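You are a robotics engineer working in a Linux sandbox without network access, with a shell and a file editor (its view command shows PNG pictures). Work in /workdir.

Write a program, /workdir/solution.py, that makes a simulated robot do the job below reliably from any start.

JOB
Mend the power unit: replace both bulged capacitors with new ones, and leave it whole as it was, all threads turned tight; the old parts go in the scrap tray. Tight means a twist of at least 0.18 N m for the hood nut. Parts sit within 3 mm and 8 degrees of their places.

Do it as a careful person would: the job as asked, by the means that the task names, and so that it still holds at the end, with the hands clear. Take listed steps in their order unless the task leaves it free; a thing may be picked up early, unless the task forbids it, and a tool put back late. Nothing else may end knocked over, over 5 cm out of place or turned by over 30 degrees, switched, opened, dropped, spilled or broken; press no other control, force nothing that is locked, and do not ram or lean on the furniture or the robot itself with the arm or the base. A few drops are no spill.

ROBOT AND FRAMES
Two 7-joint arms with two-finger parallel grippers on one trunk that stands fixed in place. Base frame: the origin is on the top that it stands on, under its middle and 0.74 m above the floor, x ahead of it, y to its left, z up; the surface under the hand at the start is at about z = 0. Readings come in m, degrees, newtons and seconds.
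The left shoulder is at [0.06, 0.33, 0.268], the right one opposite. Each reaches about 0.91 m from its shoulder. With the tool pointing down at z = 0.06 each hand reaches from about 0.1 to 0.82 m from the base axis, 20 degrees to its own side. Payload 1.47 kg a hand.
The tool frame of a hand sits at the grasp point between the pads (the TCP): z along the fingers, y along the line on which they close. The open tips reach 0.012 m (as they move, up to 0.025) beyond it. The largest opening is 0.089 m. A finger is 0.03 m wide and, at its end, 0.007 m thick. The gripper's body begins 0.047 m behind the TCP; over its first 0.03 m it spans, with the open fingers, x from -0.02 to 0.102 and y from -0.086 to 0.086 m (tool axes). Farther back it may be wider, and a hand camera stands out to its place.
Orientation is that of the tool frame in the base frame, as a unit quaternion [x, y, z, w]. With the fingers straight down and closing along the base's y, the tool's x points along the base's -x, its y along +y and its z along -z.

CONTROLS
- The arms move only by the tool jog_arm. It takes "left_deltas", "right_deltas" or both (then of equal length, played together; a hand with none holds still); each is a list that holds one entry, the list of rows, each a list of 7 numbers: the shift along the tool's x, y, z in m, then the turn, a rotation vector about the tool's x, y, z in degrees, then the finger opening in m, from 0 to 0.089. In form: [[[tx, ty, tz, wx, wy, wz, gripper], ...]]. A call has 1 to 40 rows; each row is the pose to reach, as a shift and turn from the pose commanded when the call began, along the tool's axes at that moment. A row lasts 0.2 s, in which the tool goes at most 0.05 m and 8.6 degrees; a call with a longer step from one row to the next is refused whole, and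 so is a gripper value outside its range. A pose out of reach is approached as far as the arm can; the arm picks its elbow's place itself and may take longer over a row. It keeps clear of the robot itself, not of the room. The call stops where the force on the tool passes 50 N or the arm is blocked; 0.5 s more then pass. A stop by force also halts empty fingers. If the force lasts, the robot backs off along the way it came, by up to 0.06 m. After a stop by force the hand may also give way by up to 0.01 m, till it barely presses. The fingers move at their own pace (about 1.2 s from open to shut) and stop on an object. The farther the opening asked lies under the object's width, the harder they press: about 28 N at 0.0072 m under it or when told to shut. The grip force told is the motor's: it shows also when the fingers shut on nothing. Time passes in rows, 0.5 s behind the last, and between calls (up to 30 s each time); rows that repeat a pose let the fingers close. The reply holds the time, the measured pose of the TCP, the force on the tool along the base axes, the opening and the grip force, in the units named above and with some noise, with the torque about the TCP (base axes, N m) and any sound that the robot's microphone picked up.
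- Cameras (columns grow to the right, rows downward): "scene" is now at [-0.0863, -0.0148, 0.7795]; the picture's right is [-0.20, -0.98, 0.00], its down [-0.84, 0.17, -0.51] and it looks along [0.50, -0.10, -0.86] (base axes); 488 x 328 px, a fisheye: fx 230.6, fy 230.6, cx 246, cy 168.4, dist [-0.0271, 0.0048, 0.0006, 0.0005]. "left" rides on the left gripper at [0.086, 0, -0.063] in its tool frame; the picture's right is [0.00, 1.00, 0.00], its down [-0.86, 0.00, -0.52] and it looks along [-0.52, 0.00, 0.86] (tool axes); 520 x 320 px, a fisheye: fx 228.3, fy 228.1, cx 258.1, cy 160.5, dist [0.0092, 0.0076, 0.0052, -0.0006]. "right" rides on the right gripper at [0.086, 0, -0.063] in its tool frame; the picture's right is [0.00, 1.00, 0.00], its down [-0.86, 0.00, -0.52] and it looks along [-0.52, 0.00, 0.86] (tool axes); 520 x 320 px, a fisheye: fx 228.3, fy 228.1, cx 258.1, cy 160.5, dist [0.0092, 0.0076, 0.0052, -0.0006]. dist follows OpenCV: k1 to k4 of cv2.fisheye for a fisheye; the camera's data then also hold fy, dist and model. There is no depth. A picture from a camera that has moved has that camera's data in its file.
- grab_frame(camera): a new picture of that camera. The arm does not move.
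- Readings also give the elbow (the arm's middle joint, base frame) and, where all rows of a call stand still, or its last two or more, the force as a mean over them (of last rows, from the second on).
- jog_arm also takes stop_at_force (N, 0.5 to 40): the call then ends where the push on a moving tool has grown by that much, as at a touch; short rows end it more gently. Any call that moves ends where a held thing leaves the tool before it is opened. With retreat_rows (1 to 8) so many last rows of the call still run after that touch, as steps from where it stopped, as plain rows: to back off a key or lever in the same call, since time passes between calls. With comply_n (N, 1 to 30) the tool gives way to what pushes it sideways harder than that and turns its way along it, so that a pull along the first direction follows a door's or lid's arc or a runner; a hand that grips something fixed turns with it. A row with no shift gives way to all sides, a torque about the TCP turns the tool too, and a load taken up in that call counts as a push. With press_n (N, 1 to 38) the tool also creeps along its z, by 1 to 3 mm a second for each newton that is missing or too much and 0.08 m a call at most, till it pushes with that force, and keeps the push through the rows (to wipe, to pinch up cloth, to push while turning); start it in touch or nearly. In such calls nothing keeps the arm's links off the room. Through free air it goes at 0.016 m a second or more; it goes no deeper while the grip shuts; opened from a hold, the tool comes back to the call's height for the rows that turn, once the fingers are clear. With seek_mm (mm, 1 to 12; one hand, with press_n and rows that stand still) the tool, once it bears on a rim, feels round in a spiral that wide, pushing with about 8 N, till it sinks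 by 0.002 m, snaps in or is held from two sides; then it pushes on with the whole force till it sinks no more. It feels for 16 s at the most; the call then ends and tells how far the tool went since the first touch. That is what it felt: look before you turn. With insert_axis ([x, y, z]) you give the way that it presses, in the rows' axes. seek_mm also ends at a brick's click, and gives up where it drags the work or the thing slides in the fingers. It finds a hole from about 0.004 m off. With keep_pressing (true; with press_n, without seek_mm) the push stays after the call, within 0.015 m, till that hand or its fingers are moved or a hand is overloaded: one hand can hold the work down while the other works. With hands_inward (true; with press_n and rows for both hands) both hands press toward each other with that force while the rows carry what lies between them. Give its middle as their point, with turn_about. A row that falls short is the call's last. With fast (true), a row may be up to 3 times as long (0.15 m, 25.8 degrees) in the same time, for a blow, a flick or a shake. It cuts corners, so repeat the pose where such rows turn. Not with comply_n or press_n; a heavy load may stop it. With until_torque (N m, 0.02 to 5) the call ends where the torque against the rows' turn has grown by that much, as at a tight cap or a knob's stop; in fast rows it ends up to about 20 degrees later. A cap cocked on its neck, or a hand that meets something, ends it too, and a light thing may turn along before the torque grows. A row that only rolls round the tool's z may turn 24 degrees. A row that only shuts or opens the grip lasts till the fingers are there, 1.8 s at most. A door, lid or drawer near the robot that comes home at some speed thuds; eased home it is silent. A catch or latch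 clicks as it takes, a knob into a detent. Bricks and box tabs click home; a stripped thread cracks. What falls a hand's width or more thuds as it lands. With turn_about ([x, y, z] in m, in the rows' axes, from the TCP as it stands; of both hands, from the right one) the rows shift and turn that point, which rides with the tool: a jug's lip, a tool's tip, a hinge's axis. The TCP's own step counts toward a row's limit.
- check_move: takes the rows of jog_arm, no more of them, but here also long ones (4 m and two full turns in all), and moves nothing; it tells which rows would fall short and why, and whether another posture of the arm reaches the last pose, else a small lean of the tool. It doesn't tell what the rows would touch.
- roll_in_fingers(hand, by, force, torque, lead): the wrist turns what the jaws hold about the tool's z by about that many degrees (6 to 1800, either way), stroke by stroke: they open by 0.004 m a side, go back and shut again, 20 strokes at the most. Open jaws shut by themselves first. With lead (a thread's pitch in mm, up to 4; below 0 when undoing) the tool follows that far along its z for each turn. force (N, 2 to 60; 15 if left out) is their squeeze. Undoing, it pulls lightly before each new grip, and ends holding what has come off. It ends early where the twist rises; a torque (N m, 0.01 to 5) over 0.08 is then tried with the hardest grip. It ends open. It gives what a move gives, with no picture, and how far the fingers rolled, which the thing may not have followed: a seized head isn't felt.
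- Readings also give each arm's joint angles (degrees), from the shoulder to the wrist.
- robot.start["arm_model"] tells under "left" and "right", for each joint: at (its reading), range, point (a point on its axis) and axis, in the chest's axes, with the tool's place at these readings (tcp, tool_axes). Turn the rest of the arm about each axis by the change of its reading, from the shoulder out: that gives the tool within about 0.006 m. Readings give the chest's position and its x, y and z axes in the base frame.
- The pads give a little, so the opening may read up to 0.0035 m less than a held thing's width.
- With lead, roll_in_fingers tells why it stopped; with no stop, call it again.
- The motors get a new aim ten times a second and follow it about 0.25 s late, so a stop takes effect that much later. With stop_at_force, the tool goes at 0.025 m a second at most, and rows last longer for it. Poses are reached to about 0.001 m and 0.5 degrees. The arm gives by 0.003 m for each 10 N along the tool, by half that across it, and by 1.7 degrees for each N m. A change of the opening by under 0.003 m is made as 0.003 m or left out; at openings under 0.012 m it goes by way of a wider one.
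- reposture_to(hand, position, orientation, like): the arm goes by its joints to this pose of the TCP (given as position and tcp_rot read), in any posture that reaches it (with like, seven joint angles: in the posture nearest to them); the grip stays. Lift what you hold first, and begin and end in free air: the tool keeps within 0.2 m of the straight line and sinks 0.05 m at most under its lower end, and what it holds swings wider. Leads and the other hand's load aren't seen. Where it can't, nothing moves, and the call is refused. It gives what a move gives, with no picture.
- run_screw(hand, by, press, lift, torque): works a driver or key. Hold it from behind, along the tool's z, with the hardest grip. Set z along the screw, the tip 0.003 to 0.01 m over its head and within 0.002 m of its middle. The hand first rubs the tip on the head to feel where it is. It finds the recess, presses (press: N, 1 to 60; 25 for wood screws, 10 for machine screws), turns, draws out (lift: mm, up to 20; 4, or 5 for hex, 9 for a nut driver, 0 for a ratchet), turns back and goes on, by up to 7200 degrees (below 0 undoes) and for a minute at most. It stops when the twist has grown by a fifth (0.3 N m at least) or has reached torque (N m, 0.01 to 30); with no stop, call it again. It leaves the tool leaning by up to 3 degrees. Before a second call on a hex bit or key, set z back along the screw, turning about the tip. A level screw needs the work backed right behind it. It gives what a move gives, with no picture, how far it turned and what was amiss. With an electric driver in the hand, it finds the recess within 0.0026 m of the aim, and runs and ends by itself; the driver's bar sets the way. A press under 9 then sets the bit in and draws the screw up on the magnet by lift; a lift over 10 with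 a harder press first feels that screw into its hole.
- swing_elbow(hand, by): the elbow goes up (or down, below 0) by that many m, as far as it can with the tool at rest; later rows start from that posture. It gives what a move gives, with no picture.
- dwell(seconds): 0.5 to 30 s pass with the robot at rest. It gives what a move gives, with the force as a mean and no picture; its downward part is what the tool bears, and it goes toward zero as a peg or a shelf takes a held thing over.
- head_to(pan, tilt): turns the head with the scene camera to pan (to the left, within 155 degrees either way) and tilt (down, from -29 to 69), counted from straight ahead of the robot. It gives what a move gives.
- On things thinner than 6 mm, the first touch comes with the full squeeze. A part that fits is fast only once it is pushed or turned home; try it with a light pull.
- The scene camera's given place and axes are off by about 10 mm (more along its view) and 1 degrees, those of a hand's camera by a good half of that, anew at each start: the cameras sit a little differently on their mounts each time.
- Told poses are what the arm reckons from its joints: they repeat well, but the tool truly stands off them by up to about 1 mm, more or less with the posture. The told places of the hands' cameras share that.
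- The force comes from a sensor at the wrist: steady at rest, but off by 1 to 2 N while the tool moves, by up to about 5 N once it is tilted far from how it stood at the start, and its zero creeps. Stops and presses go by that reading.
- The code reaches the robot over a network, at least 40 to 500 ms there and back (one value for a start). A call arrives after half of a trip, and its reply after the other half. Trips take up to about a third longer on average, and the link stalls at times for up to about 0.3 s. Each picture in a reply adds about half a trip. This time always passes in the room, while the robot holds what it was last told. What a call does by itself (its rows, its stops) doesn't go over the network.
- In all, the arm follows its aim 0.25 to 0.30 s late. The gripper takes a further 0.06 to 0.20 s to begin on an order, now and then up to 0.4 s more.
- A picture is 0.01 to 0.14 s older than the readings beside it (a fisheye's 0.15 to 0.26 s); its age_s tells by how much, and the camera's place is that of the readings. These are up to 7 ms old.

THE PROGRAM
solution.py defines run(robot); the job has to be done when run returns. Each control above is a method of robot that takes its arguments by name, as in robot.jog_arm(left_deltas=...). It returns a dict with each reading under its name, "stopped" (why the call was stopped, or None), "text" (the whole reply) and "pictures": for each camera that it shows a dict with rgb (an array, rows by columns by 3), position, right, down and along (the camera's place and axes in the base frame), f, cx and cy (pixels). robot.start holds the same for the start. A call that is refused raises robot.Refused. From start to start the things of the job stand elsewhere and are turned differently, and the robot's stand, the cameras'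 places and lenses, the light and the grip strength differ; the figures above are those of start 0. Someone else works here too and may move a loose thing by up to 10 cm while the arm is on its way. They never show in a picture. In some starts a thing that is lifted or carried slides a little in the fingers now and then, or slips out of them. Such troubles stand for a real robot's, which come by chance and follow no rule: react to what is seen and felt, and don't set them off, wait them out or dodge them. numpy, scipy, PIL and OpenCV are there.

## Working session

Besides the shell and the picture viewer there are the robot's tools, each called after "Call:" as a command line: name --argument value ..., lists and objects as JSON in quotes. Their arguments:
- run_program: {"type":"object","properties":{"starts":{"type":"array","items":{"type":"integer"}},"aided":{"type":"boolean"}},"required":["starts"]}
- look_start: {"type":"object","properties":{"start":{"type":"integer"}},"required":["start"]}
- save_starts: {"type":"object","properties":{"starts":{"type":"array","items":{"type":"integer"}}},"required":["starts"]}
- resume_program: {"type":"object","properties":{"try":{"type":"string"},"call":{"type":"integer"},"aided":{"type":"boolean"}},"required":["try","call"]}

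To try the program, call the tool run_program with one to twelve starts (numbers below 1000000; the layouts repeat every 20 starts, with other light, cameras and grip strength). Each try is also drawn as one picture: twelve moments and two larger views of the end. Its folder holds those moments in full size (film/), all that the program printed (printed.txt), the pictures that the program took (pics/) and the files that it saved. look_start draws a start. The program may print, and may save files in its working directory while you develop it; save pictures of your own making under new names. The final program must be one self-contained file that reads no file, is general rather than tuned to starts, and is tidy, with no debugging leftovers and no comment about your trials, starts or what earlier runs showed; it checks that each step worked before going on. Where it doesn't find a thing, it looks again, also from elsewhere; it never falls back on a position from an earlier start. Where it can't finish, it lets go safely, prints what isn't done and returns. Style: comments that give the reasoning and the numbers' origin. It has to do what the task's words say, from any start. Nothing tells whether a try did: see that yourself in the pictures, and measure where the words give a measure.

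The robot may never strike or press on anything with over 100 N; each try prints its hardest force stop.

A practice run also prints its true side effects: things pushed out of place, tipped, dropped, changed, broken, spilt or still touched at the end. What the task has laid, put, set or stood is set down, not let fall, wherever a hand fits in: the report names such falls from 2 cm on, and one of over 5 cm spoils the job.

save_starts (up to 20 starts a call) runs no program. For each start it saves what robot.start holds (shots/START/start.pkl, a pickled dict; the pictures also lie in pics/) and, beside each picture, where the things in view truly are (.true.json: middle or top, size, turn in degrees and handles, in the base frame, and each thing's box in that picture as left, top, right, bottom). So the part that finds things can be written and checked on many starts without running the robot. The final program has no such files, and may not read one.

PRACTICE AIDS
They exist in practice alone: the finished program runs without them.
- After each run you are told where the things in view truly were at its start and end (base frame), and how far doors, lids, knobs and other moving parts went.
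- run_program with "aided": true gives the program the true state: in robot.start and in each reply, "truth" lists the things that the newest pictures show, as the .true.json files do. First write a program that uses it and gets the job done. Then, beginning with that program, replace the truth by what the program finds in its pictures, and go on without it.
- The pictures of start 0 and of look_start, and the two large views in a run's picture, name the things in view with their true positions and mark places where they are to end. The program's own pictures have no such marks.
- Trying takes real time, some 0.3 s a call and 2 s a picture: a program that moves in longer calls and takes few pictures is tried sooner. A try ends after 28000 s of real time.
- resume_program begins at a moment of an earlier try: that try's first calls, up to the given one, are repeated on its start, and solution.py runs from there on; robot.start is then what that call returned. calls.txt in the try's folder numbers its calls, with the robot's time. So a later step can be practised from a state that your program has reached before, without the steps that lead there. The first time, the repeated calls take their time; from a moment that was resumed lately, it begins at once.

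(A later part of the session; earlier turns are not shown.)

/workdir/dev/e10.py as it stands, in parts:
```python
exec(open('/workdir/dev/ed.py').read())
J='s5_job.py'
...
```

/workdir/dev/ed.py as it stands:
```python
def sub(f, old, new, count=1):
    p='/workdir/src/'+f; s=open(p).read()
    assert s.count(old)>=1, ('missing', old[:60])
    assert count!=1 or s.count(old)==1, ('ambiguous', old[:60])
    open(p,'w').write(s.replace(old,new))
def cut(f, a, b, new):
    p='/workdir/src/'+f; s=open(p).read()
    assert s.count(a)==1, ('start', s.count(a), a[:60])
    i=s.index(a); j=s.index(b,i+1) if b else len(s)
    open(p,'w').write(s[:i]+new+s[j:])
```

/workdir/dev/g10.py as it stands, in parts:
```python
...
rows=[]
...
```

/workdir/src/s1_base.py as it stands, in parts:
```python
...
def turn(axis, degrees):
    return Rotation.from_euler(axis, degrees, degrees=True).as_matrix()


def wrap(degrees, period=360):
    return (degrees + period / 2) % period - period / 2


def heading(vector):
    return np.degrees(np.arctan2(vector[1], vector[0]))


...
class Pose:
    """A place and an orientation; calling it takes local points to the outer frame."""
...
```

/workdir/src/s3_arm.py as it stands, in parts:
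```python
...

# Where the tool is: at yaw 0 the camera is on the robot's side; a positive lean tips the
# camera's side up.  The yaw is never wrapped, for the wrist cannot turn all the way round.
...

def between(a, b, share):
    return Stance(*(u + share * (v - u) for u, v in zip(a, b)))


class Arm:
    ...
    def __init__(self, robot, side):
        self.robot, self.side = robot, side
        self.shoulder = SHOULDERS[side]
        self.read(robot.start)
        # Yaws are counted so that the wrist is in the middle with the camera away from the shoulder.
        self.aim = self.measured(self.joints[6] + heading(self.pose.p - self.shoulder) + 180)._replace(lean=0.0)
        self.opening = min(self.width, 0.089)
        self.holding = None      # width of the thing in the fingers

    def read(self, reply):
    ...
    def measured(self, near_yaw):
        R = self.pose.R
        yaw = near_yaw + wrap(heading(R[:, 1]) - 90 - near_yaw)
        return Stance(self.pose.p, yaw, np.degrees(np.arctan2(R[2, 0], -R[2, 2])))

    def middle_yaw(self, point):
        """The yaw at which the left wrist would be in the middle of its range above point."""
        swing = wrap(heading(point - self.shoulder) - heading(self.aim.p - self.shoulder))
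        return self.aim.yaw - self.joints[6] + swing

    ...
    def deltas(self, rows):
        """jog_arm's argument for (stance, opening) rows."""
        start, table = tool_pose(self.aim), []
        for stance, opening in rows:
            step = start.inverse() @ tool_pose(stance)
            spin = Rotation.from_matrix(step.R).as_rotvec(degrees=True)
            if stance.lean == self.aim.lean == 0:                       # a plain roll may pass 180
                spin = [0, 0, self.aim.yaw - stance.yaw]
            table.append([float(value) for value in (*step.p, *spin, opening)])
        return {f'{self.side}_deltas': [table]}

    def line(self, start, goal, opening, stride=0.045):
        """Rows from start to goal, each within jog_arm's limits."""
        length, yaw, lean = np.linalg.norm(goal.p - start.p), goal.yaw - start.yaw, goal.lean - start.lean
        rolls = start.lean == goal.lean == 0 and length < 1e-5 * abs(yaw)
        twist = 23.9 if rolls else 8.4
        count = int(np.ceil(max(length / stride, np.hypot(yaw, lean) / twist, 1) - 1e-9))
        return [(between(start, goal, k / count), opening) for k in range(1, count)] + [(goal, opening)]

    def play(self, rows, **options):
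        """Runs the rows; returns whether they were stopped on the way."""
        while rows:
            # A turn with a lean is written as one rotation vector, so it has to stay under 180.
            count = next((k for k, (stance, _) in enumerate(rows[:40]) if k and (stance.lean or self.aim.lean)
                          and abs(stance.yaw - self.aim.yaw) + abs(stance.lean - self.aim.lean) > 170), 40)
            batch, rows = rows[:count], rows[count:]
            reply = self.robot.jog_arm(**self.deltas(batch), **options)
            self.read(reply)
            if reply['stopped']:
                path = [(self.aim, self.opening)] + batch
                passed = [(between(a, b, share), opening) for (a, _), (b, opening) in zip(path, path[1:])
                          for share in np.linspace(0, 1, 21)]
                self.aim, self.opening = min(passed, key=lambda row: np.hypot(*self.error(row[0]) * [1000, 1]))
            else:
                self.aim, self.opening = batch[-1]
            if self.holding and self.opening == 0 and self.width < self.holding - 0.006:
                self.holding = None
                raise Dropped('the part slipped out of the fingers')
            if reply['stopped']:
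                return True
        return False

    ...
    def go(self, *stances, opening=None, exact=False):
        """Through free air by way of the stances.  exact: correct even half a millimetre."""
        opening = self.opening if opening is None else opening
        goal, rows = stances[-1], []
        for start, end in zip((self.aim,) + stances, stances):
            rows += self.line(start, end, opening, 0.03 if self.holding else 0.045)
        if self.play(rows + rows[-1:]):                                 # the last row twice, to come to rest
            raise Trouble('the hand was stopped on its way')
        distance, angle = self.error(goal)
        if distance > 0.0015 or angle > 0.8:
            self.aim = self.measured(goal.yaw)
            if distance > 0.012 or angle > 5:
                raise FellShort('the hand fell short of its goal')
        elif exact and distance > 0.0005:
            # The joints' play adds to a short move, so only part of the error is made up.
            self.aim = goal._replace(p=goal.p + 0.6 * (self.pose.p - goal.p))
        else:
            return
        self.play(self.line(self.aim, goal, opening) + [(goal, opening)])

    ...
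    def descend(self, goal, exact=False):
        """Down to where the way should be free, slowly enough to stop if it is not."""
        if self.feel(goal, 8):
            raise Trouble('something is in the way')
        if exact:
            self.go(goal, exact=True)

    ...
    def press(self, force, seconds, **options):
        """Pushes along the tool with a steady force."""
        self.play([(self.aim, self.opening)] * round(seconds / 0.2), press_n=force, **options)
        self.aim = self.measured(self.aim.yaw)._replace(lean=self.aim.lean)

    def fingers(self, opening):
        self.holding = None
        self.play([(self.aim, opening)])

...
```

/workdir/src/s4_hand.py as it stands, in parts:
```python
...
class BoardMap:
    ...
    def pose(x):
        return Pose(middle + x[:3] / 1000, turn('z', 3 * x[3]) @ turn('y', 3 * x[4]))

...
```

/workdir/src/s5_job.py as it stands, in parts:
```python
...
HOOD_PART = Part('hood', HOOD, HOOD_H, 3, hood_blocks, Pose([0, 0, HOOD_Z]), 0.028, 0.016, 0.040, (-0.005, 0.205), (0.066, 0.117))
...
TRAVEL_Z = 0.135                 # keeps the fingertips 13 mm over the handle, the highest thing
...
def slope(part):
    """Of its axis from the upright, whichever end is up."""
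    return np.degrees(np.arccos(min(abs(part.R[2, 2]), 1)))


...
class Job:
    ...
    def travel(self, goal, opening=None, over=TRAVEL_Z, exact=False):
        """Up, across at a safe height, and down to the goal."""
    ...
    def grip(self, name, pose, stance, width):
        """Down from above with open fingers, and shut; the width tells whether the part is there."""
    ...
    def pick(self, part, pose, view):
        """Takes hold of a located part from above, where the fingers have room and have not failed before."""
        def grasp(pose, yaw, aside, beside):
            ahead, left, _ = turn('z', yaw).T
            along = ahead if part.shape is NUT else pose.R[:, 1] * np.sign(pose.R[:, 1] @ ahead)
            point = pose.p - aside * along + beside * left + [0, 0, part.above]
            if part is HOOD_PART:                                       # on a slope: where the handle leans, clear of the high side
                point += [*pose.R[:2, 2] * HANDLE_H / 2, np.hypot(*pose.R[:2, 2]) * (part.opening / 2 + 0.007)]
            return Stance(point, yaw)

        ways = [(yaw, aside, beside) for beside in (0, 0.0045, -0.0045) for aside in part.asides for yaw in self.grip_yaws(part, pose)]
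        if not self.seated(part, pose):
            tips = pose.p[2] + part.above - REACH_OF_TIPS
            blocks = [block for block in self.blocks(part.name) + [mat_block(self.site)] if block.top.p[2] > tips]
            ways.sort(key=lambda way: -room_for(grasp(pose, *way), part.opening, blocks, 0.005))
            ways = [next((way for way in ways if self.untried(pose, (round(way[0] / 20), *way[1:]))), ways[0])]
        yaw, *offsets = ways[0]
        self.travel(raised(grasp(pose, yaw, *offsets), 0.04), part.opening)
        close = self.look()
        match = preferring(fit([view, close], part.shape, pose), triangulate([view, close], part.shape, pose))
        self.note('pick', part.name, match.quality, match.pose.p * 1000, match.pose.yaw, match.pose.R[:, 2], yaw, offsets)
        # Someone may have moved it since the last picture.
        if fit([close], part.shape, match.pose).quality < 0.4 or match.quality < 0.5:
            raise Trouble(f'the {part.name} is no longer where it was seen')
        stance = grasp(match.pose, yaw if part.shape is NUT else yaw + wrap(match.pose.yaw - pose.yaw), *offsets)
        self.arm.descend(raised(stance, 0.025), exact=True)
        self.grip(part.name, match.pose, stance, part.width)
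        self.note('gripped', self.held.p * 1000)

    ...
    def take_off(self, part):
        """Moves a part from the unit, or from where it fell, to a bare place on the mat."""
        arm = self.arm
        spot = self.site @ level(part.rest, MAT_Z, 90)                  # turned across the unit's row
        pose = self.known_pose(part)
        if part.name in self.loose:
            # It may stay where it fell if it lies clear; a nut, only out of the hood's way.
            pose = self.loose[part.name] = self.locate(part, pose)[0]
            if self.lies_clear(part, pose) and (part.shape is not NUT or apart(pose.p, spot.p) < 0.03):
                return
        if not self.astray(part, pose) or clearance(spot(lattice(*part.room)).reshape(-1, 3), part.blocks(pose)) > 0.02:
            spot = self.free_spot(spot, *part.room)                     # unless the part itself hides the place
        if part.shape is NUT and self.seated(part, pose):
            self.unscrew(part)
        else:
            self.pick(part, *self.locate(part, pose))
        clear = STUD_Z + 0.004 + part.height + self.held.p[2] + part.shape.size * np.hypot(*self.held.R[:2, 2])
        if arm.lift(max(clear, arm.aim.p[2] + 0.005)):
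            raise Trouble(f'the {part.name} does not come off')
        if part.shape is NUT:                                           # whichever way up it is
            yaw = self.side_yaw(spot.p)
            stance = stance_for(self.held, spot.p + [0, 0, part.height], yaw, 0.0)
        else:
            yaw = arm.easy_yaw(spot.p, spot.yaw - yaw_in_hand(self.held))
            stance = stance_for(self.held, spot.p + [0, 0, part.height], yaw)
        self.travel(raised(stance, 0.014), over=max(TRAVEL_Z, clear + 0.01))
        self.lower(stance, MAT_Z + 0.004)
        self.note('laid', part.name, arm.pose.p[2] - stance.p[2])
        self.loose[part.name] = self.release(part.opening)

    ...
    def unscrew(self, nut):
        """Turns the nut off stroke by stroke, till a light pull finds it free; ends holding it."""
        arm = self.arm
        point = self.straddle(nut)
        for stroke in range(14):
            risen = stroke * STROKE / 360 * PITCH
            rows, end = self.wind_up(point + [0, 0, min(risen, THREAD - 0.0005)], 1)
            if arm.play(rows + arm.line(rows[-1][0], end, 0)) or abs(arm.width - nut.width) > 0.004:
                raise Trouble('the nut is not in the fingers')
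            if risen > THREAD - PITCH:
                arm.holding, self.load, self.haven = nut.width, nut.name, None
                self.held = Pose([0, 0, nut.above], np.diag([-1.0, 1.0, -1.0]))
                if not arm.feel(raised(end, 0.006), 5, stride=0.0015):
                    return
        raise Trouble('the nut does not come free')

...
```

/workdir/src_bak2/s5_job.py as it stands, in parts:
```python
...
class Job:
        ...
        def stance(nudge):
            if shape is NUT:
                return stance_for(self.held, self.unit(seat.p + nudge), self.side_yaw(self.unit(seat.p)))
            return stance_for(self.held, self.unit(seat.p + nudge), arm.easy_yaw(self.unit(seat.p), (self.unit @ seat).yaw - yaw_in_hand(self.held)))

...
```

```bash
cd /workdir; grep -n "^==\|DROP\|^\* locate hood\|^\* pick hood\|^put\|^take" runs/028_start167/log.txt | tail -32 | cut -c1-200; grep -n "arm.text\|self.text" src/*.py; grep -h -o "STOP stopped in row [0-9]* (left hand): [a-z ,;]*" runs/02[6-8]*/log.txt | sed 's/row [0-9]*//' | sort | uniq -c
```

```text
364:== 11 put the clamp bar back 537.8
381:put back: the fingers met something on the way down
421:== 12 put the hood back 607.9
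427:* locate hood 0.95 [395.1  304.54  59.  ] 89.97 [0. 0. 1.]
430:* pick hood 0.90 [395.14 304.46  59.  ] 89.95 [-0.  0.  1.] 179.97 (0, 0)
437:== DROP hood [ -2. 130. 185.]
439:put back: the part slipped out of the fingers
446:* locate hood 0.81 [406.55 245.76  85.59] 58.98 [0.28 0.46 0.84]
452:* locate hood 0.82 [406.49 245.82  85.33] 59.03 [0.28 0.46 0.84]
457:* locate hood 0.82 [406.43 245.74  85.21] 59.01 [0.28 0.46 0.84]
460:* pick hood 0.84 [406.5  246.04  85.21] 59.07 [0.28 0.46 0.84] 149.05 (0, 0)
466:put back: the fingers closed on 0.000 m instead of 0.016 m
473:* locate hood 0.81 [406.76 245.79  85.06] 58.96 [0.28 0.46 0.84]
479:* locate hood 0.81 [406.46 245.27  85.47] 58.92 [0.28 0.46 0.84]
484:* locate hood 0.81 [406.58 245.55  85.41] 58.92 [0.28 0.46 0.84]
487:* pick hood 0.84 [406.76 245.58  85.41] 58.95 [0.28 0.46 0.84] 148.95 (0, 0.0045)
492:put back: the fingers closed on 0.000 m instead of 0.016 m
499:* locate hood 0.81 [403.66 239.96  85.25] 58.17 [0.28 0.46 0.84]
505:* locate hood 0.82 [403.84 240.34  85.13] 58.19 [0.28 0.46 0.84]
510:* locate hood 0.81 [403.51 240.2   85.31] 58.21 [0.28 0.46 0.84]
513:* pick hood 0.84 [403.84 240.26  85.31] 58.24 [0.28 0.46 0.84] 148.24 (0, 0)
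518:put back: the fingers closed on 0.000 m instead of 0.016 m
525:* locate hood 0.82 [403.37 239.08  85.38] 58.07 [0.28 0.46 0.84]
531:* locate hood 0.81 [403.25 239.42  85.29] 58.05 [0.28 0.46 0.84]
536:* locate hood 0.82 [402.96 238.97  85.36] 58.12 [0.28 0.46 0.84]
539:* pick hood 0.83 [403.36 239.1   85.36] 58.16 [0.28 0.46 0.84] 148.15 (0, 0.0045)
544:put back: the fingers closed on 0.000 m instead of 0.016 m
551:* locate hood 0.82 [400.63 235.06  85.31] 57.17 [0.29 0.45 0.84]
557:* locate hood 0.82 [401.   235.1   85.22] 57.16 [0.29 0.45 0.84]
562:* locate hood 0.82 [400.76 235.19  85.05] 57.18 [0.29 0.46 0.84]
565:* pick hood 0.83 [400.8  235.42  85.05] 57.22 [0.29 0.46 0.84] 147.23 (0, -0.0045)
571:put back: the fingers closed on 0.000 m instead of 0.016 m
src/s3_arm.py:57:        self.text = reply['text']
      8 STOP stopped in  (left hand): it sank and bears again, or is held from two sides; the comm left joints allow a turn about the tool
     90 STOP stopped in  (left hand): the force on the tool changed by as much as was asked; the  left joints allow a turn about the tool
    284 STOP stopped in  (left hand): the force on the tool changed by as much as was asked; the c left joints allow a turn about the tool
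      4 STOP stopped in  (left hand): the held thing left the tool; the commanded pose is now the  left joints allow a turn about the tool
      4 STOP stopped in  (left hand): the held thing left the tool; the commanded pose is now the left joints allow a turn about the tool
     17 STOP stopped in  (left hand): the torque grew by the amount asked; the commanded pose is  left joints allow a turn about the tool
     28 STOP stopped in  (left hand): the torque grew by the amount asked; the commanded pose is n left joints allow a turn about the tool
```

View /workdir/runs/028_start167/film.png

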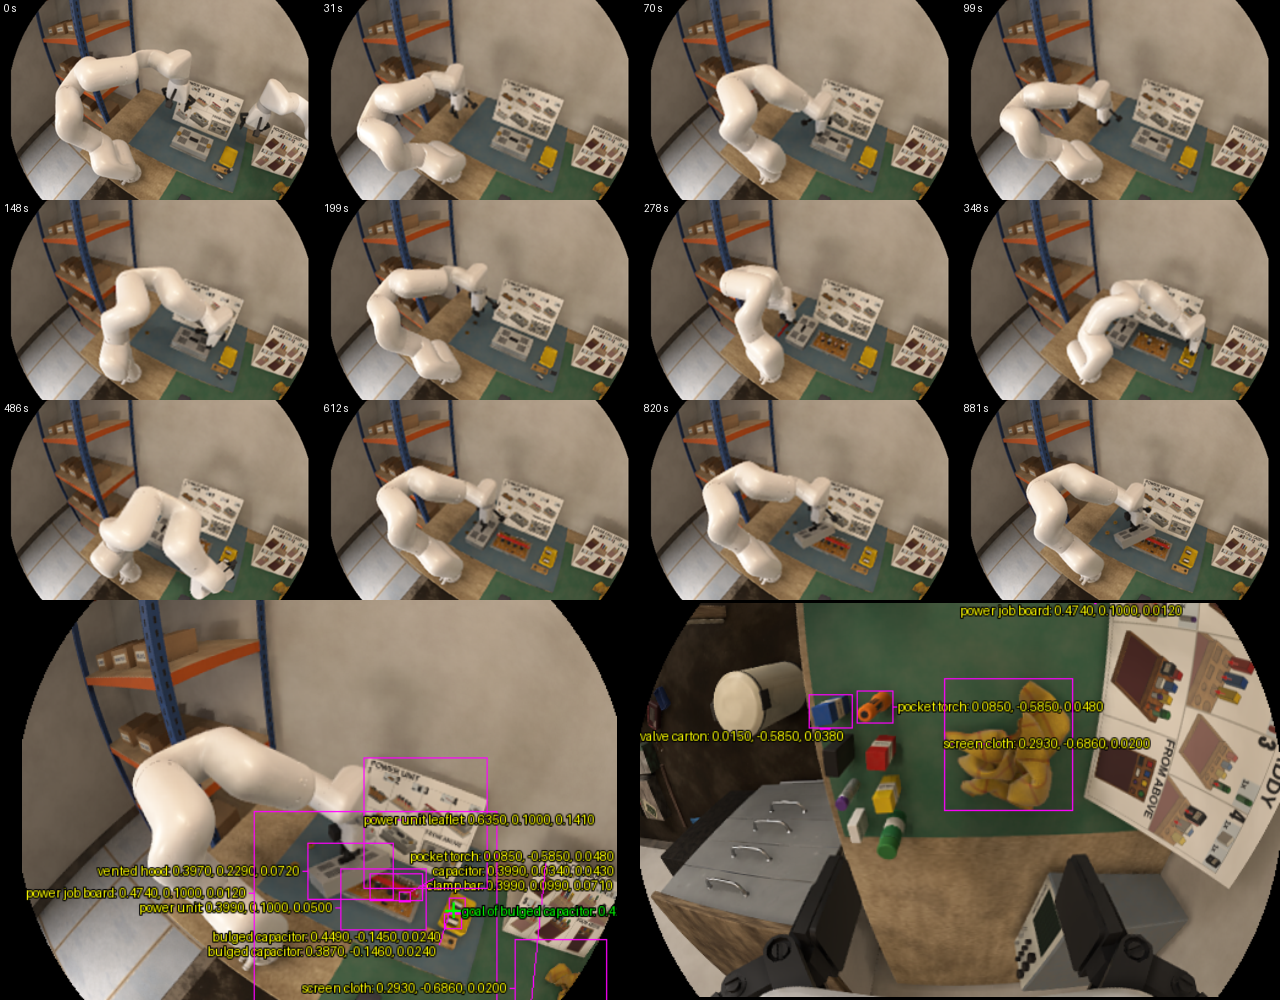

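```bash
cd /workdir; cat > dev/slips.py <<'E'
import glob,re
tot=0
for d in sorted(glob.glob('runs/0[1-9][0-9]_start*')):
    try: L=open(d+'/log.txt').read().split('\n')
    except: continue
    step=None; last=[]; inj=False; tg=None; pw=1
    for l in L:
        m=re.match(r'== (\d+) (.*) ',l)
        if m: step=m.group(2)
        if l.startswith('== DROP'): inj=True
        m=re.match(r'\s*\[(\d+)\] t=([\d.]+) l\d+.* p=\[([^\]]*)\].* w=([\d.e-]+)',l)
        if m:
            t=float(m.group(2)); w=float(m.group(4))
            if pw>0.0275 and w<0.0275 and w>0.01: tg=t; pg=m.group(3)
            pw=w; last=(m.group(1),t,m.group(3),'held thing left' in l)
        if 'slipped out' in l and l[0] not in ' TD' and not l.startswith(('END','solution','Dropped')):
            if not inj and tg: print(d[5:],step,'| call',last[0],'dt=%.1f'%(last[1]-tg),'at',re.sub(' +',' ',last[2]),'from',re.sub(' +',' ',pg),last[3])
            inj=False
E
python3 dev/slips.py; grep -n "lean" src/s[345]*.py | grep -v "^src/s3" | cut -c1-170
```

```text
018_start61 put the left nut back | call 120 dt=2.2 at 390.7 175.7 140.  from 343.7 342. 35.8 True
018_start63 put the right nut back | call 209 dt=56.6 at 447. 393.5 145.2 from 445.4 394.1 35.6 True
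018_start67 take the clamp bar off | call 86 dt=4.5 at 396.5 266.3 134.4 from 399.6 99.2 94.5 True
019_start80 take the hood off | call 75 dt=9.9 at 392.5 304.9 118.8 from 396.9 101. 105.2 True
019_start84 put the left nut back | call 173 dt=222.7 at 380.6 -1.9 192.7 from 399. 2.4 105.3 True
019_start86 take the left nut off | call 32 dt=62.8 at 339.9 327.3 135.  from 347.9 299.3 105.1 True
019_start89 take the left nut off | call 31 dt=59.1 at 309.3 334. 135.8 from 348.7 198.5 105.6 True
019_start89 take the hood off | call 83 dt=3.0 at 347. 99.6 151.4 from 347.8 99.3 105.5 True
019_start90 put the left nut back | call 136 dt=19.6 at 348. 1.9 191.7 from 397.1 197.2 112.  True
020_start109 take the hood off | call 74 dt=2.4 at 349.1 99.5 147.6 from 348.7 99.8 104.8 True
022_start100 scrap bulged capacitor 1 | call 106 dt=3.7 at 401.7 -4. 154.5 from 399.5 78.2 67.9 True
022_start113 put the hood back | call 283 dt=1.8 at 395.4 271.6 185.2 from 394. 304.4 86.6 True
022_start118 scrap bulged capacitor 1 | call 113 dt=3.3 at 351.3 14.8 155.2 from 349.5 28.2 68.1 True
023_start107 take the hood off | call 70 dt=2.2 at 399.9 99. 137.9 from 400.1 99.4 104.8 True
023_start107 take the clamp bar off | call 104 dt=1.9 at 399.6 82. 121.3 from 399.9 81.7 93.8 True
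023_start107 take the clamp bar off | call 120 dt=2.4 at 399.6 80.4 122.6 from 399.8 80.5 92.4 True
024_start126 fit new capacitor 2 | call 426 dt=1.9 at 212.3 118.5 135.  from 207.2 107.5 38.2 True
024_start128 put the right nut back | call 342 dt=2.8 at 380.9 334.5 140.2 from 393.5 447.3 35.5 True
024_start128 put the right nut back | call 360 dt=4.2 at 351.9 80.1 139.1 from 384.4 385.8 35.5 True
024_start132 put the clamp bar back | call 398 dt=1.5 at 346.5 460.2 139.6 from 346.3 474.3 34.4 True
024_start135 fit new capacitor 1 | call 199 dt=1.4 at  270.4 -120.9 131.1 from  270.4 -128.9 41.1 True
024_start138 take the left nut off | call 44 dt=2.6 at 319.4 251. 87.8 from 319.8 250.7 35.6 True
024_start138 fit new capacitor 2 | call 260 dt=1.6 at  216.7 -320.9 134.8 from  216.3 -322.3 35.5 True
026_start153 take the right nut off | call 53 dt=54.9 at 418.3 167.1 134.8 from 399.2 1.9 105.  True
026_start153 take the right nut off | call 73 dt=2.7 at 441.5 154.6 135.  from 440.8 120.7 104.9 True
026_start157 put the clamp bar back | call 849 dt=2.3 at 406.7 244.6 140.5 from 409.6 385.1 34.7 True
027_start162 put the left nut back | call 112 dt=8.0 at 369.8 333. 110.7 from 369.3 307.6 36.4 True
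028_start164 put the left nut back | call 408 dt=34.8 at 372.4 297.2 139.3 from 395.2 304. 86.6 True
028_start167 take the hood off | call 72 dt=2.7 at 398.4 99.7 158.  from 398.1 99.5 104.7 True
028_start169 put the left nut back | call 414 dt=85.6 at 295.4 396.1 134.5 from 343.6 303.7 86.9 False
028_start171 take the right nut off | call 54 dt=57.0 at 423.3 216.6 135.2 from 399. 1.8 105.3 True
028_start176 take the left nut off | call 33 dt=58.5 at 344.5 494. 135.  from 399.3 298.4 105.6 True
src/s4_hand.py:85:    """It leans back by 34 degrees: three steps."""
src/s4_hand.py:89:def stance_for(held, point, yaw, lean=None):
src/s4_hand.py:90:    """The stance at that yaw which has a held part's origin at point; without a lean, upright."""
src/s4_hand.py:91:    if lean is None:
src/s4_hand.py:92:        lean = np.degrees(np.arctan2(held.R[0, 2], -held.R[2, 2]))
src/s4_hand.py:93:        lean = lean if abs(lean) > 0.7 else 0.0
src/s4_hand.py:94:    return Stance(point - tool_pose(Stance(np.zeros(3), yaw, lean))(held.p), yaw, lean)
src/s4_hand.py:111:def side_grasps(cap, yaw, lean, shifts):
src/s4_hand.py:115:    tool = tool_pose(Stance(np.zeros(3), yaw, lean)).R
src/s4_hand.py:122:            yield Stance(middle - depth * tool[:, 2], yaw, lean), opening
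src/s5_job.py:24:LEANING_YAWS = (150, 135, 120, 105)          # leaning far, the hand must point away from the trunk
src/s5_job.py:359:        yaw = heading(pose.R[:, 2]) + 180                               # so that a lean will bring its top up
src/s5_job.py:368:            if part is HOOD_PART:                                       # on a slope: where the handle leans, clear of the high side
src/s5_job.py:404:    def lean_down(self, stances, blocks, opening):
src/s5_job.py:439:            if arm.aim.lean:
src/s5_job.py:440:                arm.go(arm.aim._replace(lean=0.0))
src/s5_job.py:550:        At a lean of 72 degrees and 22 mm up, the fingertips and the motor just clear the mat."""
src/s5_job.py:561:        self.loose[nut.name] = self.lean_down(stances, self.blocks(), 0.036)
src/s5_job.py:824:    def take_lying(self, cap, blocks, leaning):
src/s5_job.py:827:        leaning: the hand leans 20 degrees towards its top, so that at 70 it would stand upright."""
src/s5_job.py:829:            return not leaning and self.take_anyhow(cap, blocks)
src/s5_job.py:832:        yaw = arm.easy_yaw(cap.p, towards + 180, 360 if leaning else 180)
src/s5_job.py:833:        grasps = side_grasps(cap, yaw, pitch - 20, (0.006, 0.011, 0.003)) if leaning else side_grasps(cap, yaw, 0.0, (0, 0.008, -0.008))
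src/s5_job.py:835:        self.note('room', leaning, room, wrap(yaw - towards, 180), opening)
src/s5_job.py:838:                or not self.untried(cap, 'leaning grip' if leaning else 'grip'):
src/s5_job.py:901:        It may lean in any way among the other parts, so it is looked at from four sides."""
src/s5_job.py:987:            if self.take_lying(cap, blocks, leaning=False):
src/s5_job.py:1000:        lean = 18.0 * (self.held.R[2, 2] < -0.94)
src/s5_job.py:1001:        cap = tool_pose(Stance(spot.p, yaw, lean)) @ self.held
src/s5_job.py:1002:        point = spot.p + [0, 0, resting_height(cap)] + turn('z', yaw) @ [-0.012 * bool(lean), 0, 0]
src/s5_job.py:1003:        stance = stance_for(self.held, point, yaw, lean)
src/s5_job.py:1031:        leaning = stance_for(self.held, np.zeros(3), 0).lean > 30
src/s5_job.py:1032:        yaws = LEANING_YAWS if leaning else [self.unit.yaw - 90 - yaw_in_hand(self.held)]
src/s5_job.py:1033:        cap = self.lean_down([stance_for(self.held, hole, arm.easy_yaw(hole, yaw)) for hole in holes for yaw in yaws], blocks, 0.036)
src/s5_job.py:1038:        """Lays the held capacitor down where it can be taken with a leaning hand."""
src/s5_job.py:1041:        lean = 40.0 * (self.held.R[2, 2] > 0.8)                         # on its flat top it tips only beyond 32 degrees
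src/s5_job.py:1042:        cap = tool_pose(Stance(np.zeros(3), 0.0, lean)) @ self.held
src/s5_job.py:1044:        stance = stance_for(self.held, spot.p + [0, 0, resting_height(cap)], yaw, lean)
src/s5_job.py:1056:            if self.take_lying(cap, blocks, leaning=True):
src/s5_job.py:1058:            if self.take_lying(cap, blocks, leaning=False):
```

```bash
cd /workdir; awk '/^== 9 /,/^== 11 /' runs/028_start179/log.txt | grep -v "^  \[" | cut -c1-230 | head -90
```

```text
== 9 fit new capacitor 1 332.8
* sight 0.80 [-0.31  0.08  0.  ] 0.19
* locate tray 0.96 [ 411.93 -146.36   32.  ] 18.34 [0. 0. 1.]
* locate holder 0.71 [ 319.2  -125.02   24.  ] -0.05518 [0. 0. 1.]
* guesses ((0.46, 13, [319. -82.  27.], False))
* cap 0.86 [319.88 -90.48  45.35] [-0.03  0.03  1.  ] -104.40 False
* standing 0.89 [319.48 -89.66  44.  ] -91.17 -93.00
* held 0.81 [ 0.5   0.24 22.2 ] -177.12 was [ 0.07  0.   22.2 ] 179.97 free 0.87 [ 0.08 -0.03 22.83] [-0.51  0.72] 
== DROP capacitor [ -46. -118.  155.]
install cap: the part slipped out of the fingers
* sight 0.81 [-0.23 -0.36  0.  ] 0.0274
* sight 0.81 [0.09 0.15 0.  ] 0.002499
* stray -1.472e-05 [-2171.72  1330.18    38.5 ] [0.69 0.73 0.  ]
* locate tray 0.99 [ 411.96 -146.53   32.  ] 18.38 [-0.  0.  1.]
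* locate holder 0.98 [ 319.26 -124.69   24.  ] -0.12 [0. 0. 1.]
* guesses ((0.89, 67, [381. -32.  19.], False), (0.50, 23, [320. -79.  12.], None), (0.48, 18, [353. -32.  19.], False), (0.52, 15, [416. -33.  20.], False), (0.48, 8, [204.  65.  21.], False))
* free 0.80 [381.23 -33.56  23.2 ] [ 0.96 -0.03  0.27]
* pins (0.66, 0.15)
* cap 0.80 [381.23 -33.56  23.2 ] [ 0.96 -0.03  0.27] -92.30 False
* room True -0.00927 0 0.034
* room False -0.009615 0 0.034
* drag [-15.75 -25.54   0.  ] [-8.    0.23 36.  ]
* locate tray 0.95 [ 412.23 -146.61   32.  ] 18.38 [0. 0. 1.]
* locate holder 0.98 [ 319.31 -124.66   24.  ] -0.0176 [0. 0. 1.]
* guesses ((0.67, 69, [ 387. -122.   21.], False), (0.85, 59, [380. -33.  21.], False), (0.51, 26, [ 350. -109.   21.], None), (0.45, 12, [330. -92.  21.], None))
* free 0.84 [382.   -33.61  24.76] [ 0.98 -0.03  0.18]
* pins (0.60, 0.05184)
* cap 0.84 [382.   -33.61  24.76] [ 0.98 -0.03  0.18] -92.26 False
* room True -0.009009 0 0.034
* room False -0.009566 0 0.034
* drag [ -0.47 -14.99   0.  ] [-8.    0.25 36.  ]
* locate tray 0.96 [ 412.   -146.99   32.  ] 18.36 [0. 0. 1.]
* locate holder 0.98 [ 319.4  -124.72   24.  ] -0.02768 [0. 0. 1.]
* guesses ((0.64, 64, [ 387. -122.   20.], False), (0.86, 62, [380. -33.  22.], False), (0.45, 11, [330. -90.  20.], None))
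* free 0.82 [379.23 -33.55  24.38] [ 0.99  0.01 -0.12]
* pins (0.79, 0.09867)
* cap 0.82 [380.07 -32.97  20.5 ] [1.   0.01 0.  ] -89.34 False
* room True -0.01009 0 0.029
* room False -0.01003 0 0.034
* drag [ 15.3  -25.81   0.  ] [-8.   -0.09 36.  ]
* locate tray 0.95 [ 412.15 -146.6    32.  ] 18.36 [0. 0. 1.]
* locate holder 0.98 [ 319.2  -124.62   24.  ] -0.059 [0. 0. 1.]
* guesses ((0.83, 105, [ 390. -120.   17.], False), (0.72, 66, [381. -43.  13.], False), (0.61, 51, [ 350. -117.   21.], None))
* free 0.78 [382.95 -44.55  21.15] [ 0.98 -0.01  0.19]
* pins (0.50, 0.10)
* cap 0.78 [382.95 -44.55  21.15] [ 0.98 -0.01  0.19] 92.16 False
* room True -0.003753 0 0.034
* room False -0.003295 0 0.037
* drag [ -7.65 -12.9    0.  ] [-8.    0.09 36.  ]
* locate tray 0.96 [ 412.03 -146.62   32.  ] 18.35 [-0.  0.  1.]
* locate holder 0.98 [ 319.15 -124.44   24.  ] -0.05068 [-0.  0.  1.]
* guesses ((0.79, 93, [ 386. -122.   25.], False), (0.93, 73, [380. -51.  20.], False), (0.54, 32, [ 350. -109.   19.], None))
* free 0.82 [378.56 -49.42  17.62] [ 0.99  0.01 -0.14]
* pins (0.72, 0.06698)
* cap 0.82 [380.33 -49.73  20.5 ] [ 1.    0.01 -0.  ] 90.46 False
* room True -0.001871 0 0.034
* room False -0.0008345 0 0.034
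* drag [ -7.4  -13.05   0.  ] [-8.   -0.06 36.  ]
* locate tray 0.96 [ 412.09 -146.63   32.  ] 18.37 [0. 0. 1.]
* locate holder 0.98 [ 319.05 -124.68   24.  ] -0.06823 [-0. -0.  1.]
* guesses ((0.81, 101, [ 389. -120.   20.], False), (0.93, 73, [379. -55.  19.], False), (0.53, 29, [ 350. -111.   21.], None), (0.47, 6, [313. -88.  28.], None))
* free 0.70 [380.72 -56.65  23.08] [ 0.98 -0.04  0.19]
* pins (0.54, 0.04502)
* cap 0.70 [380.72 -56.65  23.08] [ 0.98 -0.04  0.19] -90.86 False
* room True -0.0004923 0 0.029
* room False 9.193e-06 0 0.029
* drag [-14.99   0.61   0.  ] [ 0.  0. 36.]
install cap: no spare capacitor could be stood up
* sight 0.80 [0.1 0.1 0. ] -0.01059
* sight 0.80 [0.01 0.05 0.  ] 0.009827
* stray -5.29e-07 [ -60.75 -130.3    38.5 ] [-1.    0.08 -0.  ]
* locate tray 0.99 [ 412.09 -146.75   32.  ] 18.33 [0. 0. 1.]
* locate holder 0.98 [ 319.1  -124.82   24.  ] -0.04714 [0. 0. 1.]
* guesses ((0.71, 79, [ 389. -121.   21.], False), (0.92, 73, [379. -55.  19.], False), (0.47, 17, [320. -79.  11.], None))
* free 0.79 [380.22 -54.79  19.76] [ 0.98 -0.02  0.18]
* pins (0.54, 0.05872)
* cap 0.79 [380.22 -54.79  19.76] [ 0.98 -0.02  0.18] 90.82 False
* room True -0.00113 0 0.029
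* room False -0.001709 0 0.034
* drag [-13.15  -7.21   0.  ] [ 0.  0. 36.]
* locate tray 0.95 [ 411.97 -146.53   32.  ] 18.29 [ 0. -0.  1.]
* locate holder 0.98 [ 319.3  -124.75   24.  ] -0.10 [0. 0. 1.]
* guesses ((0.94, 75, [374. -62.  20.], False), (0.55, 35, [360. -81.  21.], False), (0.51, 24, [ 350. -110.   20.], None), (0.45, 12, [330. -91.  20.], None))
* free 0.80 [374.63 -62.08  20.01] [ 0.99 -0.04  0.1 ]
* pins (0.70, 0.04078)
* cap 0.80 [374.05 -62.04  20.5 ] [ 1.   -0.04  0.  ] 87.57 False
* room True -0.00143 0 0.034
* room False 0.0003617 0 0.034
* drag [-6.94 13.3   0.  ] [ 0.  0. 36.]
* locate tray 0.95 [ 412.05 -146.66   32.  ] 18.36 [0. 0. 1.]
```

```bash
cd /workdir; rm -rf src_bak8; cp -r src src_bak8; cat dev/ed.py; grep -h "sank and bears\|press_n" runs/028_start169/log.txt | head -3 | cut -c1-600; grep -h "heard" runs/028_start169/log.txt | head -3 | cut -c150-600; cat src/d_all.py src/d_fault.py src/d_drop.py
```

```text
def sub(f, old, new, count=1):
    p='/workdir/src/'+f; s=open(p).read()
    assert s.count(old)>=1, ('missing', old[:60])
    assert count!=1 or s.count(old)==1, ('ambiguous', old[:60])
    open(p,'w').write(s.replace(old,new))
def cut(f, a, b, new):
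    p='/workdir/src/'+f; s=open(p).read()
    assert s.count(a)==1, ('start', s.count(a), a[:60])
    i=s.index(a); j=s.index(b,i+1) if b else len(s)
    open(p,'w').write(s[:i]+new+s[j:])
  [221] t=500.4 l10 {'press_n': 18, 'comply_n': 1} p=[349.7  77.3  73.8] yaw=89.7 lean=-0.4 F=[0.3, 0.0, 17.0] Tz=0.07 w=0.0248 q=[ 22   0  19 145   0  35 -50]  left joints allow a turn about the tool's z of: [120.0, -220.0]
  [222] t=507.7 l2 {'press_n': 18, 'seek_mm': 3} p=[352.9  77.1  71.4] yaw=-269.7 lean=-0.7 F=[-0.2, -0.6, 0.3] Tz=0.1 w=0.0248 q=[ 21   3  19 142   2  39 -51] STOP stopped in row 2 (left hand): it sank and bears again, or is held from two sides; the comm left joints allow a turn about the tool's z of: [120.0, -220.0] the left tool went since the first touch: [0.0032, -0.0001, -0.0025]
  [230] t=518.3 l10 {'press_n': 18, 'comply_n': 1} p=[349.3  76.7  74.5] yaw=-268.5 lean=-0.1 F=[1.0, 0.6, 17.9] Tz=0.0 w=0.0248 q=[ 21   2  19 143   4  39 -51]  left joints allow a turn about the tool's z of: [120.0, -220.0]
]  left joints allow a turn about the tool's z of: [120.0, -220.0] heard: pop
3]  left joints allow a turn about the tool's z of: [120.0, -280.0] heard: pop
1  39 -50] STOP stopped in row 2 (left hand): it sank and bears again, or is held from two sides; the comm left joints allow a turn about the tool's z of: [120.0, -220.0] the left tool went since the first touch: [0.0031, 0.0012, -0.0063] heard: snap
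def run(robot): dev_run(robot, do_steps)
CAP_T, TRIES = 2200, 6
def body(job):
    rng = np.random.default_rng(START + 7)
    w = np.array([1, 1, 1.5, 1.5, 0.7, 0.7, 1, 1, 1.5, 1.5, 1, 1])
    targets = set(rng.choice([2, 3, 4, 5, 7, 8, 9, 10, 11, 12, 13, 14], 4, replace=False, p=w / w.sum()).tolist())
    print('* targets', targets)
    arm, play, now = job.arm, job.arm.play, [0]
    def faulty(rows, **options):
        length = np.linalg.norm(rows[-1][0].p - arm.aim.p)
        if now[0] in targets and job.load and arm.holding and length > 0.03 and len(rows) < 33 and rng.random() < 0.5 and 'press_n' not in options:
            k = int(rng.integers(0, len(rows)))
            if rows[k][0].p[2] > 0.08:
                targets.discard(now[0])
                print('== DROP', job.load, np.round(job.unit.local(rows[k][0].p) * 1000))
                rows = rows[:k] + [(rows[k][0], arm.holding + 0.012), (rows[k][0], arm.holding + 0.012), (rows[k][0], 0)]
                play(rows, **options)
                arm.holding = None
                raise Dropped('the part slipped out of the fingers')
        return play(rows, **options)
    arm.play = faulty
    for k in range(99):
        if k < len(job.steps()):
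            now[0] = k; do_steps(job, [k])
def run(robot): dev_run(robot, body)
def get(job):
    if not job.fish_out(): job.retrieve()
def body(job):
    do_steps(job, range(7))
    arm = job.arm
    rng = np.random.default_rng(START)
    k = START % 2
    if k: job.remove_cap(0)
    y = job.bulged[k]; job.pull(y)
    for trial in range(20):
        if job.robot.t > 800: break
        if trial == 0:
            arm.go(Stance(job.unit([0, y, rng.uniform(0.09, 0.15)]), arm.aim.yaw))
        else:
            p = job.unit([rng.uniform(-0.025, 0.035), np.clip(y + rng.normal(0, 0.035), -0.09, 0.09), 0.135])
            job.travel(Stance(p, arm.easy_yaw(p, rng.uniform(0, 360))), over=0.145)
        print('== DROP', trial, job.robot.t, job.unit.local(arm.pose.p) * 1000)
        arm.fingers(0.04); job.let_go()
        checkpoint(job, 100 + trial)
        job.attempt(get, job, tries=3)
    print('== SCRAP', job.robot.t)
    job.scrap(); job.note('gained', job.tray_gained())
def run(robot): dev_run(robot, body)
```

```bash
cd /workdir; cat > /tmp/e1.py <<'E'
exec(open('/workdir/dev/ed.py').read())
f='s3_arm.py'
cut(f,"# Where the tool is: at yaw 0","def between(a, b",'''# Where the tool is: at yaw 0 the camera is on the robot's side; a positive lean tips the camera's
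# side up, a bank tips the hand sideways.  The yaw is never wrapped, for the wrist cannot turn all
# the way round.
Stance = namedtuple('Stance', 'p yaw lean bank', defaults=(0.0, 0.0))
DOWN = np.diag([-1.0, 1.0, -1.0])
SHOULDERS = {'left': np.array([0.06, 0.33, 0.268]), 'right': np.array([0.06, -0.33, 0.268])}
WRIST_RANGE = 150.0              # of the last joint's 175: nearer its end the elbow swings away


def tool_pose(stance):
    return Pose(stance.p, turn('ZYX', stance[1:]) @ DOWN)


def stance_of(tool, near_yaw):
    yaw, lean, bank = Rotation.from_matrix(tool.R @ DOWN).as_euler('ZYX', degrees=True)
    return Stance(tool.p, near_yaw + wrap(yaw - near_yaw), lean, bank)


def tilted(*stances):
    return any(stance.lean or stance.bank for stance in stances)


def raised(stance, by):
    return stance._replace(p=stance.p + [0, 0, by])


def backed(stance, by):
    """Along the fingers."""
    return stance._replace(p=tool_pose(stance)([0, 0, -by]))


def angle_between(a, b):
    return np.linalg.norm(np.subtract(a[1:], b[1:]))


''')
sub(f,"""        self.read(robot.start)
""","""        self.heard = ''          # the sounds since this was last emptied
        self.read(robot.start)
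""")
sub(f,"self.aim = self.measured(self.joints[6] + heading(self.pose.p - self.shoulder) + 180)._replace(lean=0.0)",
      "self.aim = Stance(*stance_of(self.pose, self.joints[6] + heading(self.pose.p - self.shoulder) + 180)[:2])")
cut(f,"        self.text = reply['text']","    def middle_yaw","""        self.heard += ''.join(line for line in reply['text'].splitlines() if line.startswith('heard'))

""")
sub(f,"if stance.lean == self.aim.lean == 0:                       # a plain","if not tilted(stance, self.aim):                            # a plain")
cut(f,"        length, yaw, lean = np","        return [(between(start, goal, k","""        length, angle = np.linalg.norm(goal.p - start.p), angle_between(start, goal)
        twist = 23.9 if not tilted(start, goal) and length < 1e-5 * angle else 8.4      # a plain roll may be faster
        count = int(np.ceil(max(length / stride, angle / twist, 1) - 1e-9))
""")
cut(f,"            # A turn with a lean is written","            batch, rows =","""            # A turn with a tilt is written as one rotation vector, so it has to stay under 180.
            count = next((k for k, (stance, _) in enumerate(rows[:40])
                          if k and tilted(stance, self.aim) and angle_between(stance, self.aim) > 160), 40)
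""")
sub(f,"self.aim = self.measured(goal.yaw)","self.aim = stance_of(self.pose, goal.yaw)")
sub(f,"self.aim = self.measured(self.aim.yaw)._replace(lean=self.aim.lean)","self.aim = Stance(*stance_of(self.pose, self.aim.yaw)[:2], *self.aim[2:])")
f='s5_job.py'
sub(f,"""            if arm.aim.lean:
                arm.go(arm.aim._replace(lean=0.0))""","""            if tilted(arm.aim):
                arm.go(Stance(arm.aim.p, arm.aim.yaw))""")
sub(f,"self.held = Pose([0, 0, nut.above], np.diag([-1.0, 1.0, -1.0]))","self.held = Pose([0, 0, nut.above], DOWN)")
E
python3 /tmp/e1.py; grep -n "measured(" src/*.py; python3 - <<'E'
import numpy as np
from scipy.spatial.transform import Rotation as R
# worst ratio of true step angle to the euclidean euler step
rng=np.random.default_rng(0); worst=0
for _ in range(20000):
    a=np.array([rng.uniform(0,360),rng.uniform(-40,72),rng.uniform(-40,40)]); d=rng.normal(size=3); d*=8.4/np.linalg.norm(d)
    m=np.degrees((R.from_euler('ZYX',a,degrees=True).inv()*R.from_euler('ZYX',a+d,degrees=True)).magnitude())
    worst=max(worst,m)
print(worst)
E
```

```text
11.698780606329441
```

```bash
cd /workdir; cat > /tmp/e2.py <<'E'
exec(open('/workdir/dev/ed.py').read())
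f='s3_arm.py'
sub(f,"""    return np.linalg.norm(np.subtract(a[1:], b[1:]))
""",'''    """At the most, on the way from one stance to the other."""
    return np.hypot(abs(a.yaw - b.yaw) + abs(a.bank - b.bank), a.lean - b.lean)
''')
sub(f,"angle_between(stance, self.aim) > 160","angle_between(stance, self.aim) > 170")
f='s5_job.py'
cut(f,"            point = pose.p - aside * along + beside * left","        ways = [(yaw, aside, beside)","""            if part is HOOD_PART and slope(pose) > 5:                   # square to its top, or the handle would be missed
                square = turn('z', 90 * round(wrap(yaw - pose.yaw) / 90))
                return stance_of(Pose(beside * left) @ pose @ Pose([0, 0, part.above], square @ DOWN), yaw)
            return Stance(pose.p - aside * along + beside * left + [0, 0, part.above], yaw)

""")
sub(f,"self.travel(raised(grasp(pose, yaw, *offsets), 0.04), part.opening)","self.travel(backed(grasp(pose, yaw, *offsets), 0.04), part.opening, max(TRAVEL_Z, pose.p[2] + 0.06 + part.shape.size * sine(pose)))")
sub(f,"self.arm.descend(raised(stance, 0.025), exact=True)\n        self.grip(part.name","self.arm.descend(backed(stance, 0.025), exact=True)\n        self.grip(part.name")
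sub(f,"self.held.p[2] + part.shape.size * np.hypot(*self.held.R[:2, 2])","self.held.p[2] + part.shape.size * sine(arm.pose @ self.held)")
E
grep -n "size" src/s2_vision.py | head; grep -n "np.hypot(\*[a-z_.]*R\[:2, 2\])" src/s*.py | cut -c1-150
```

```text
6:Shape = namedtuple('Shape', 'edges tone size')
219:        """At a quarter of the size, so that a search is quicker and a fit reaches further."""
222:                'rgb': cv2.resize(self.rgb, None, fx=0.25, fy=0.25, interpolation=cv2.INTER_AREA)}
244:    half, slide = int(shape.size / step), int(reach / step) + 1
339:                   for rise in np.arange(-0.048, 0.049, 0.008) if abs(rise) < shape.size for turns in groups)
359:    count = int(np.ceil(span / (1.2 * shape.size)))
src/s4_hand.py:47:    flat = np.hypot(*cap.R[:2, 2])
src/s4_hand.py:73:    return [Block(Pose(nut.p + [0, 0, NUT_R * np.hypot(*nut.R[:2, 2])]), 0, 0, NUT_R)]
src/s4_hand.py:116:    floor = cap.p[2] - CAP_R * np.hypot(*cap.R[:2, 2]) - abs(cap.R[2, 2]) * CAP_H / 2
src/s5_job.py:369:                point += [*pose.R[:2, 2] * HANDLE_H / 2, np.hypot(*pose.R[:2, 2]) * (part.opening / 2 + 0.007)]
src/s5_job.py:483:        clear = STUD_Z + 0.004 + part.height + self.held.p[2] + part.shape.size * np.hypot(*self.held.R[:2, 2])
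```

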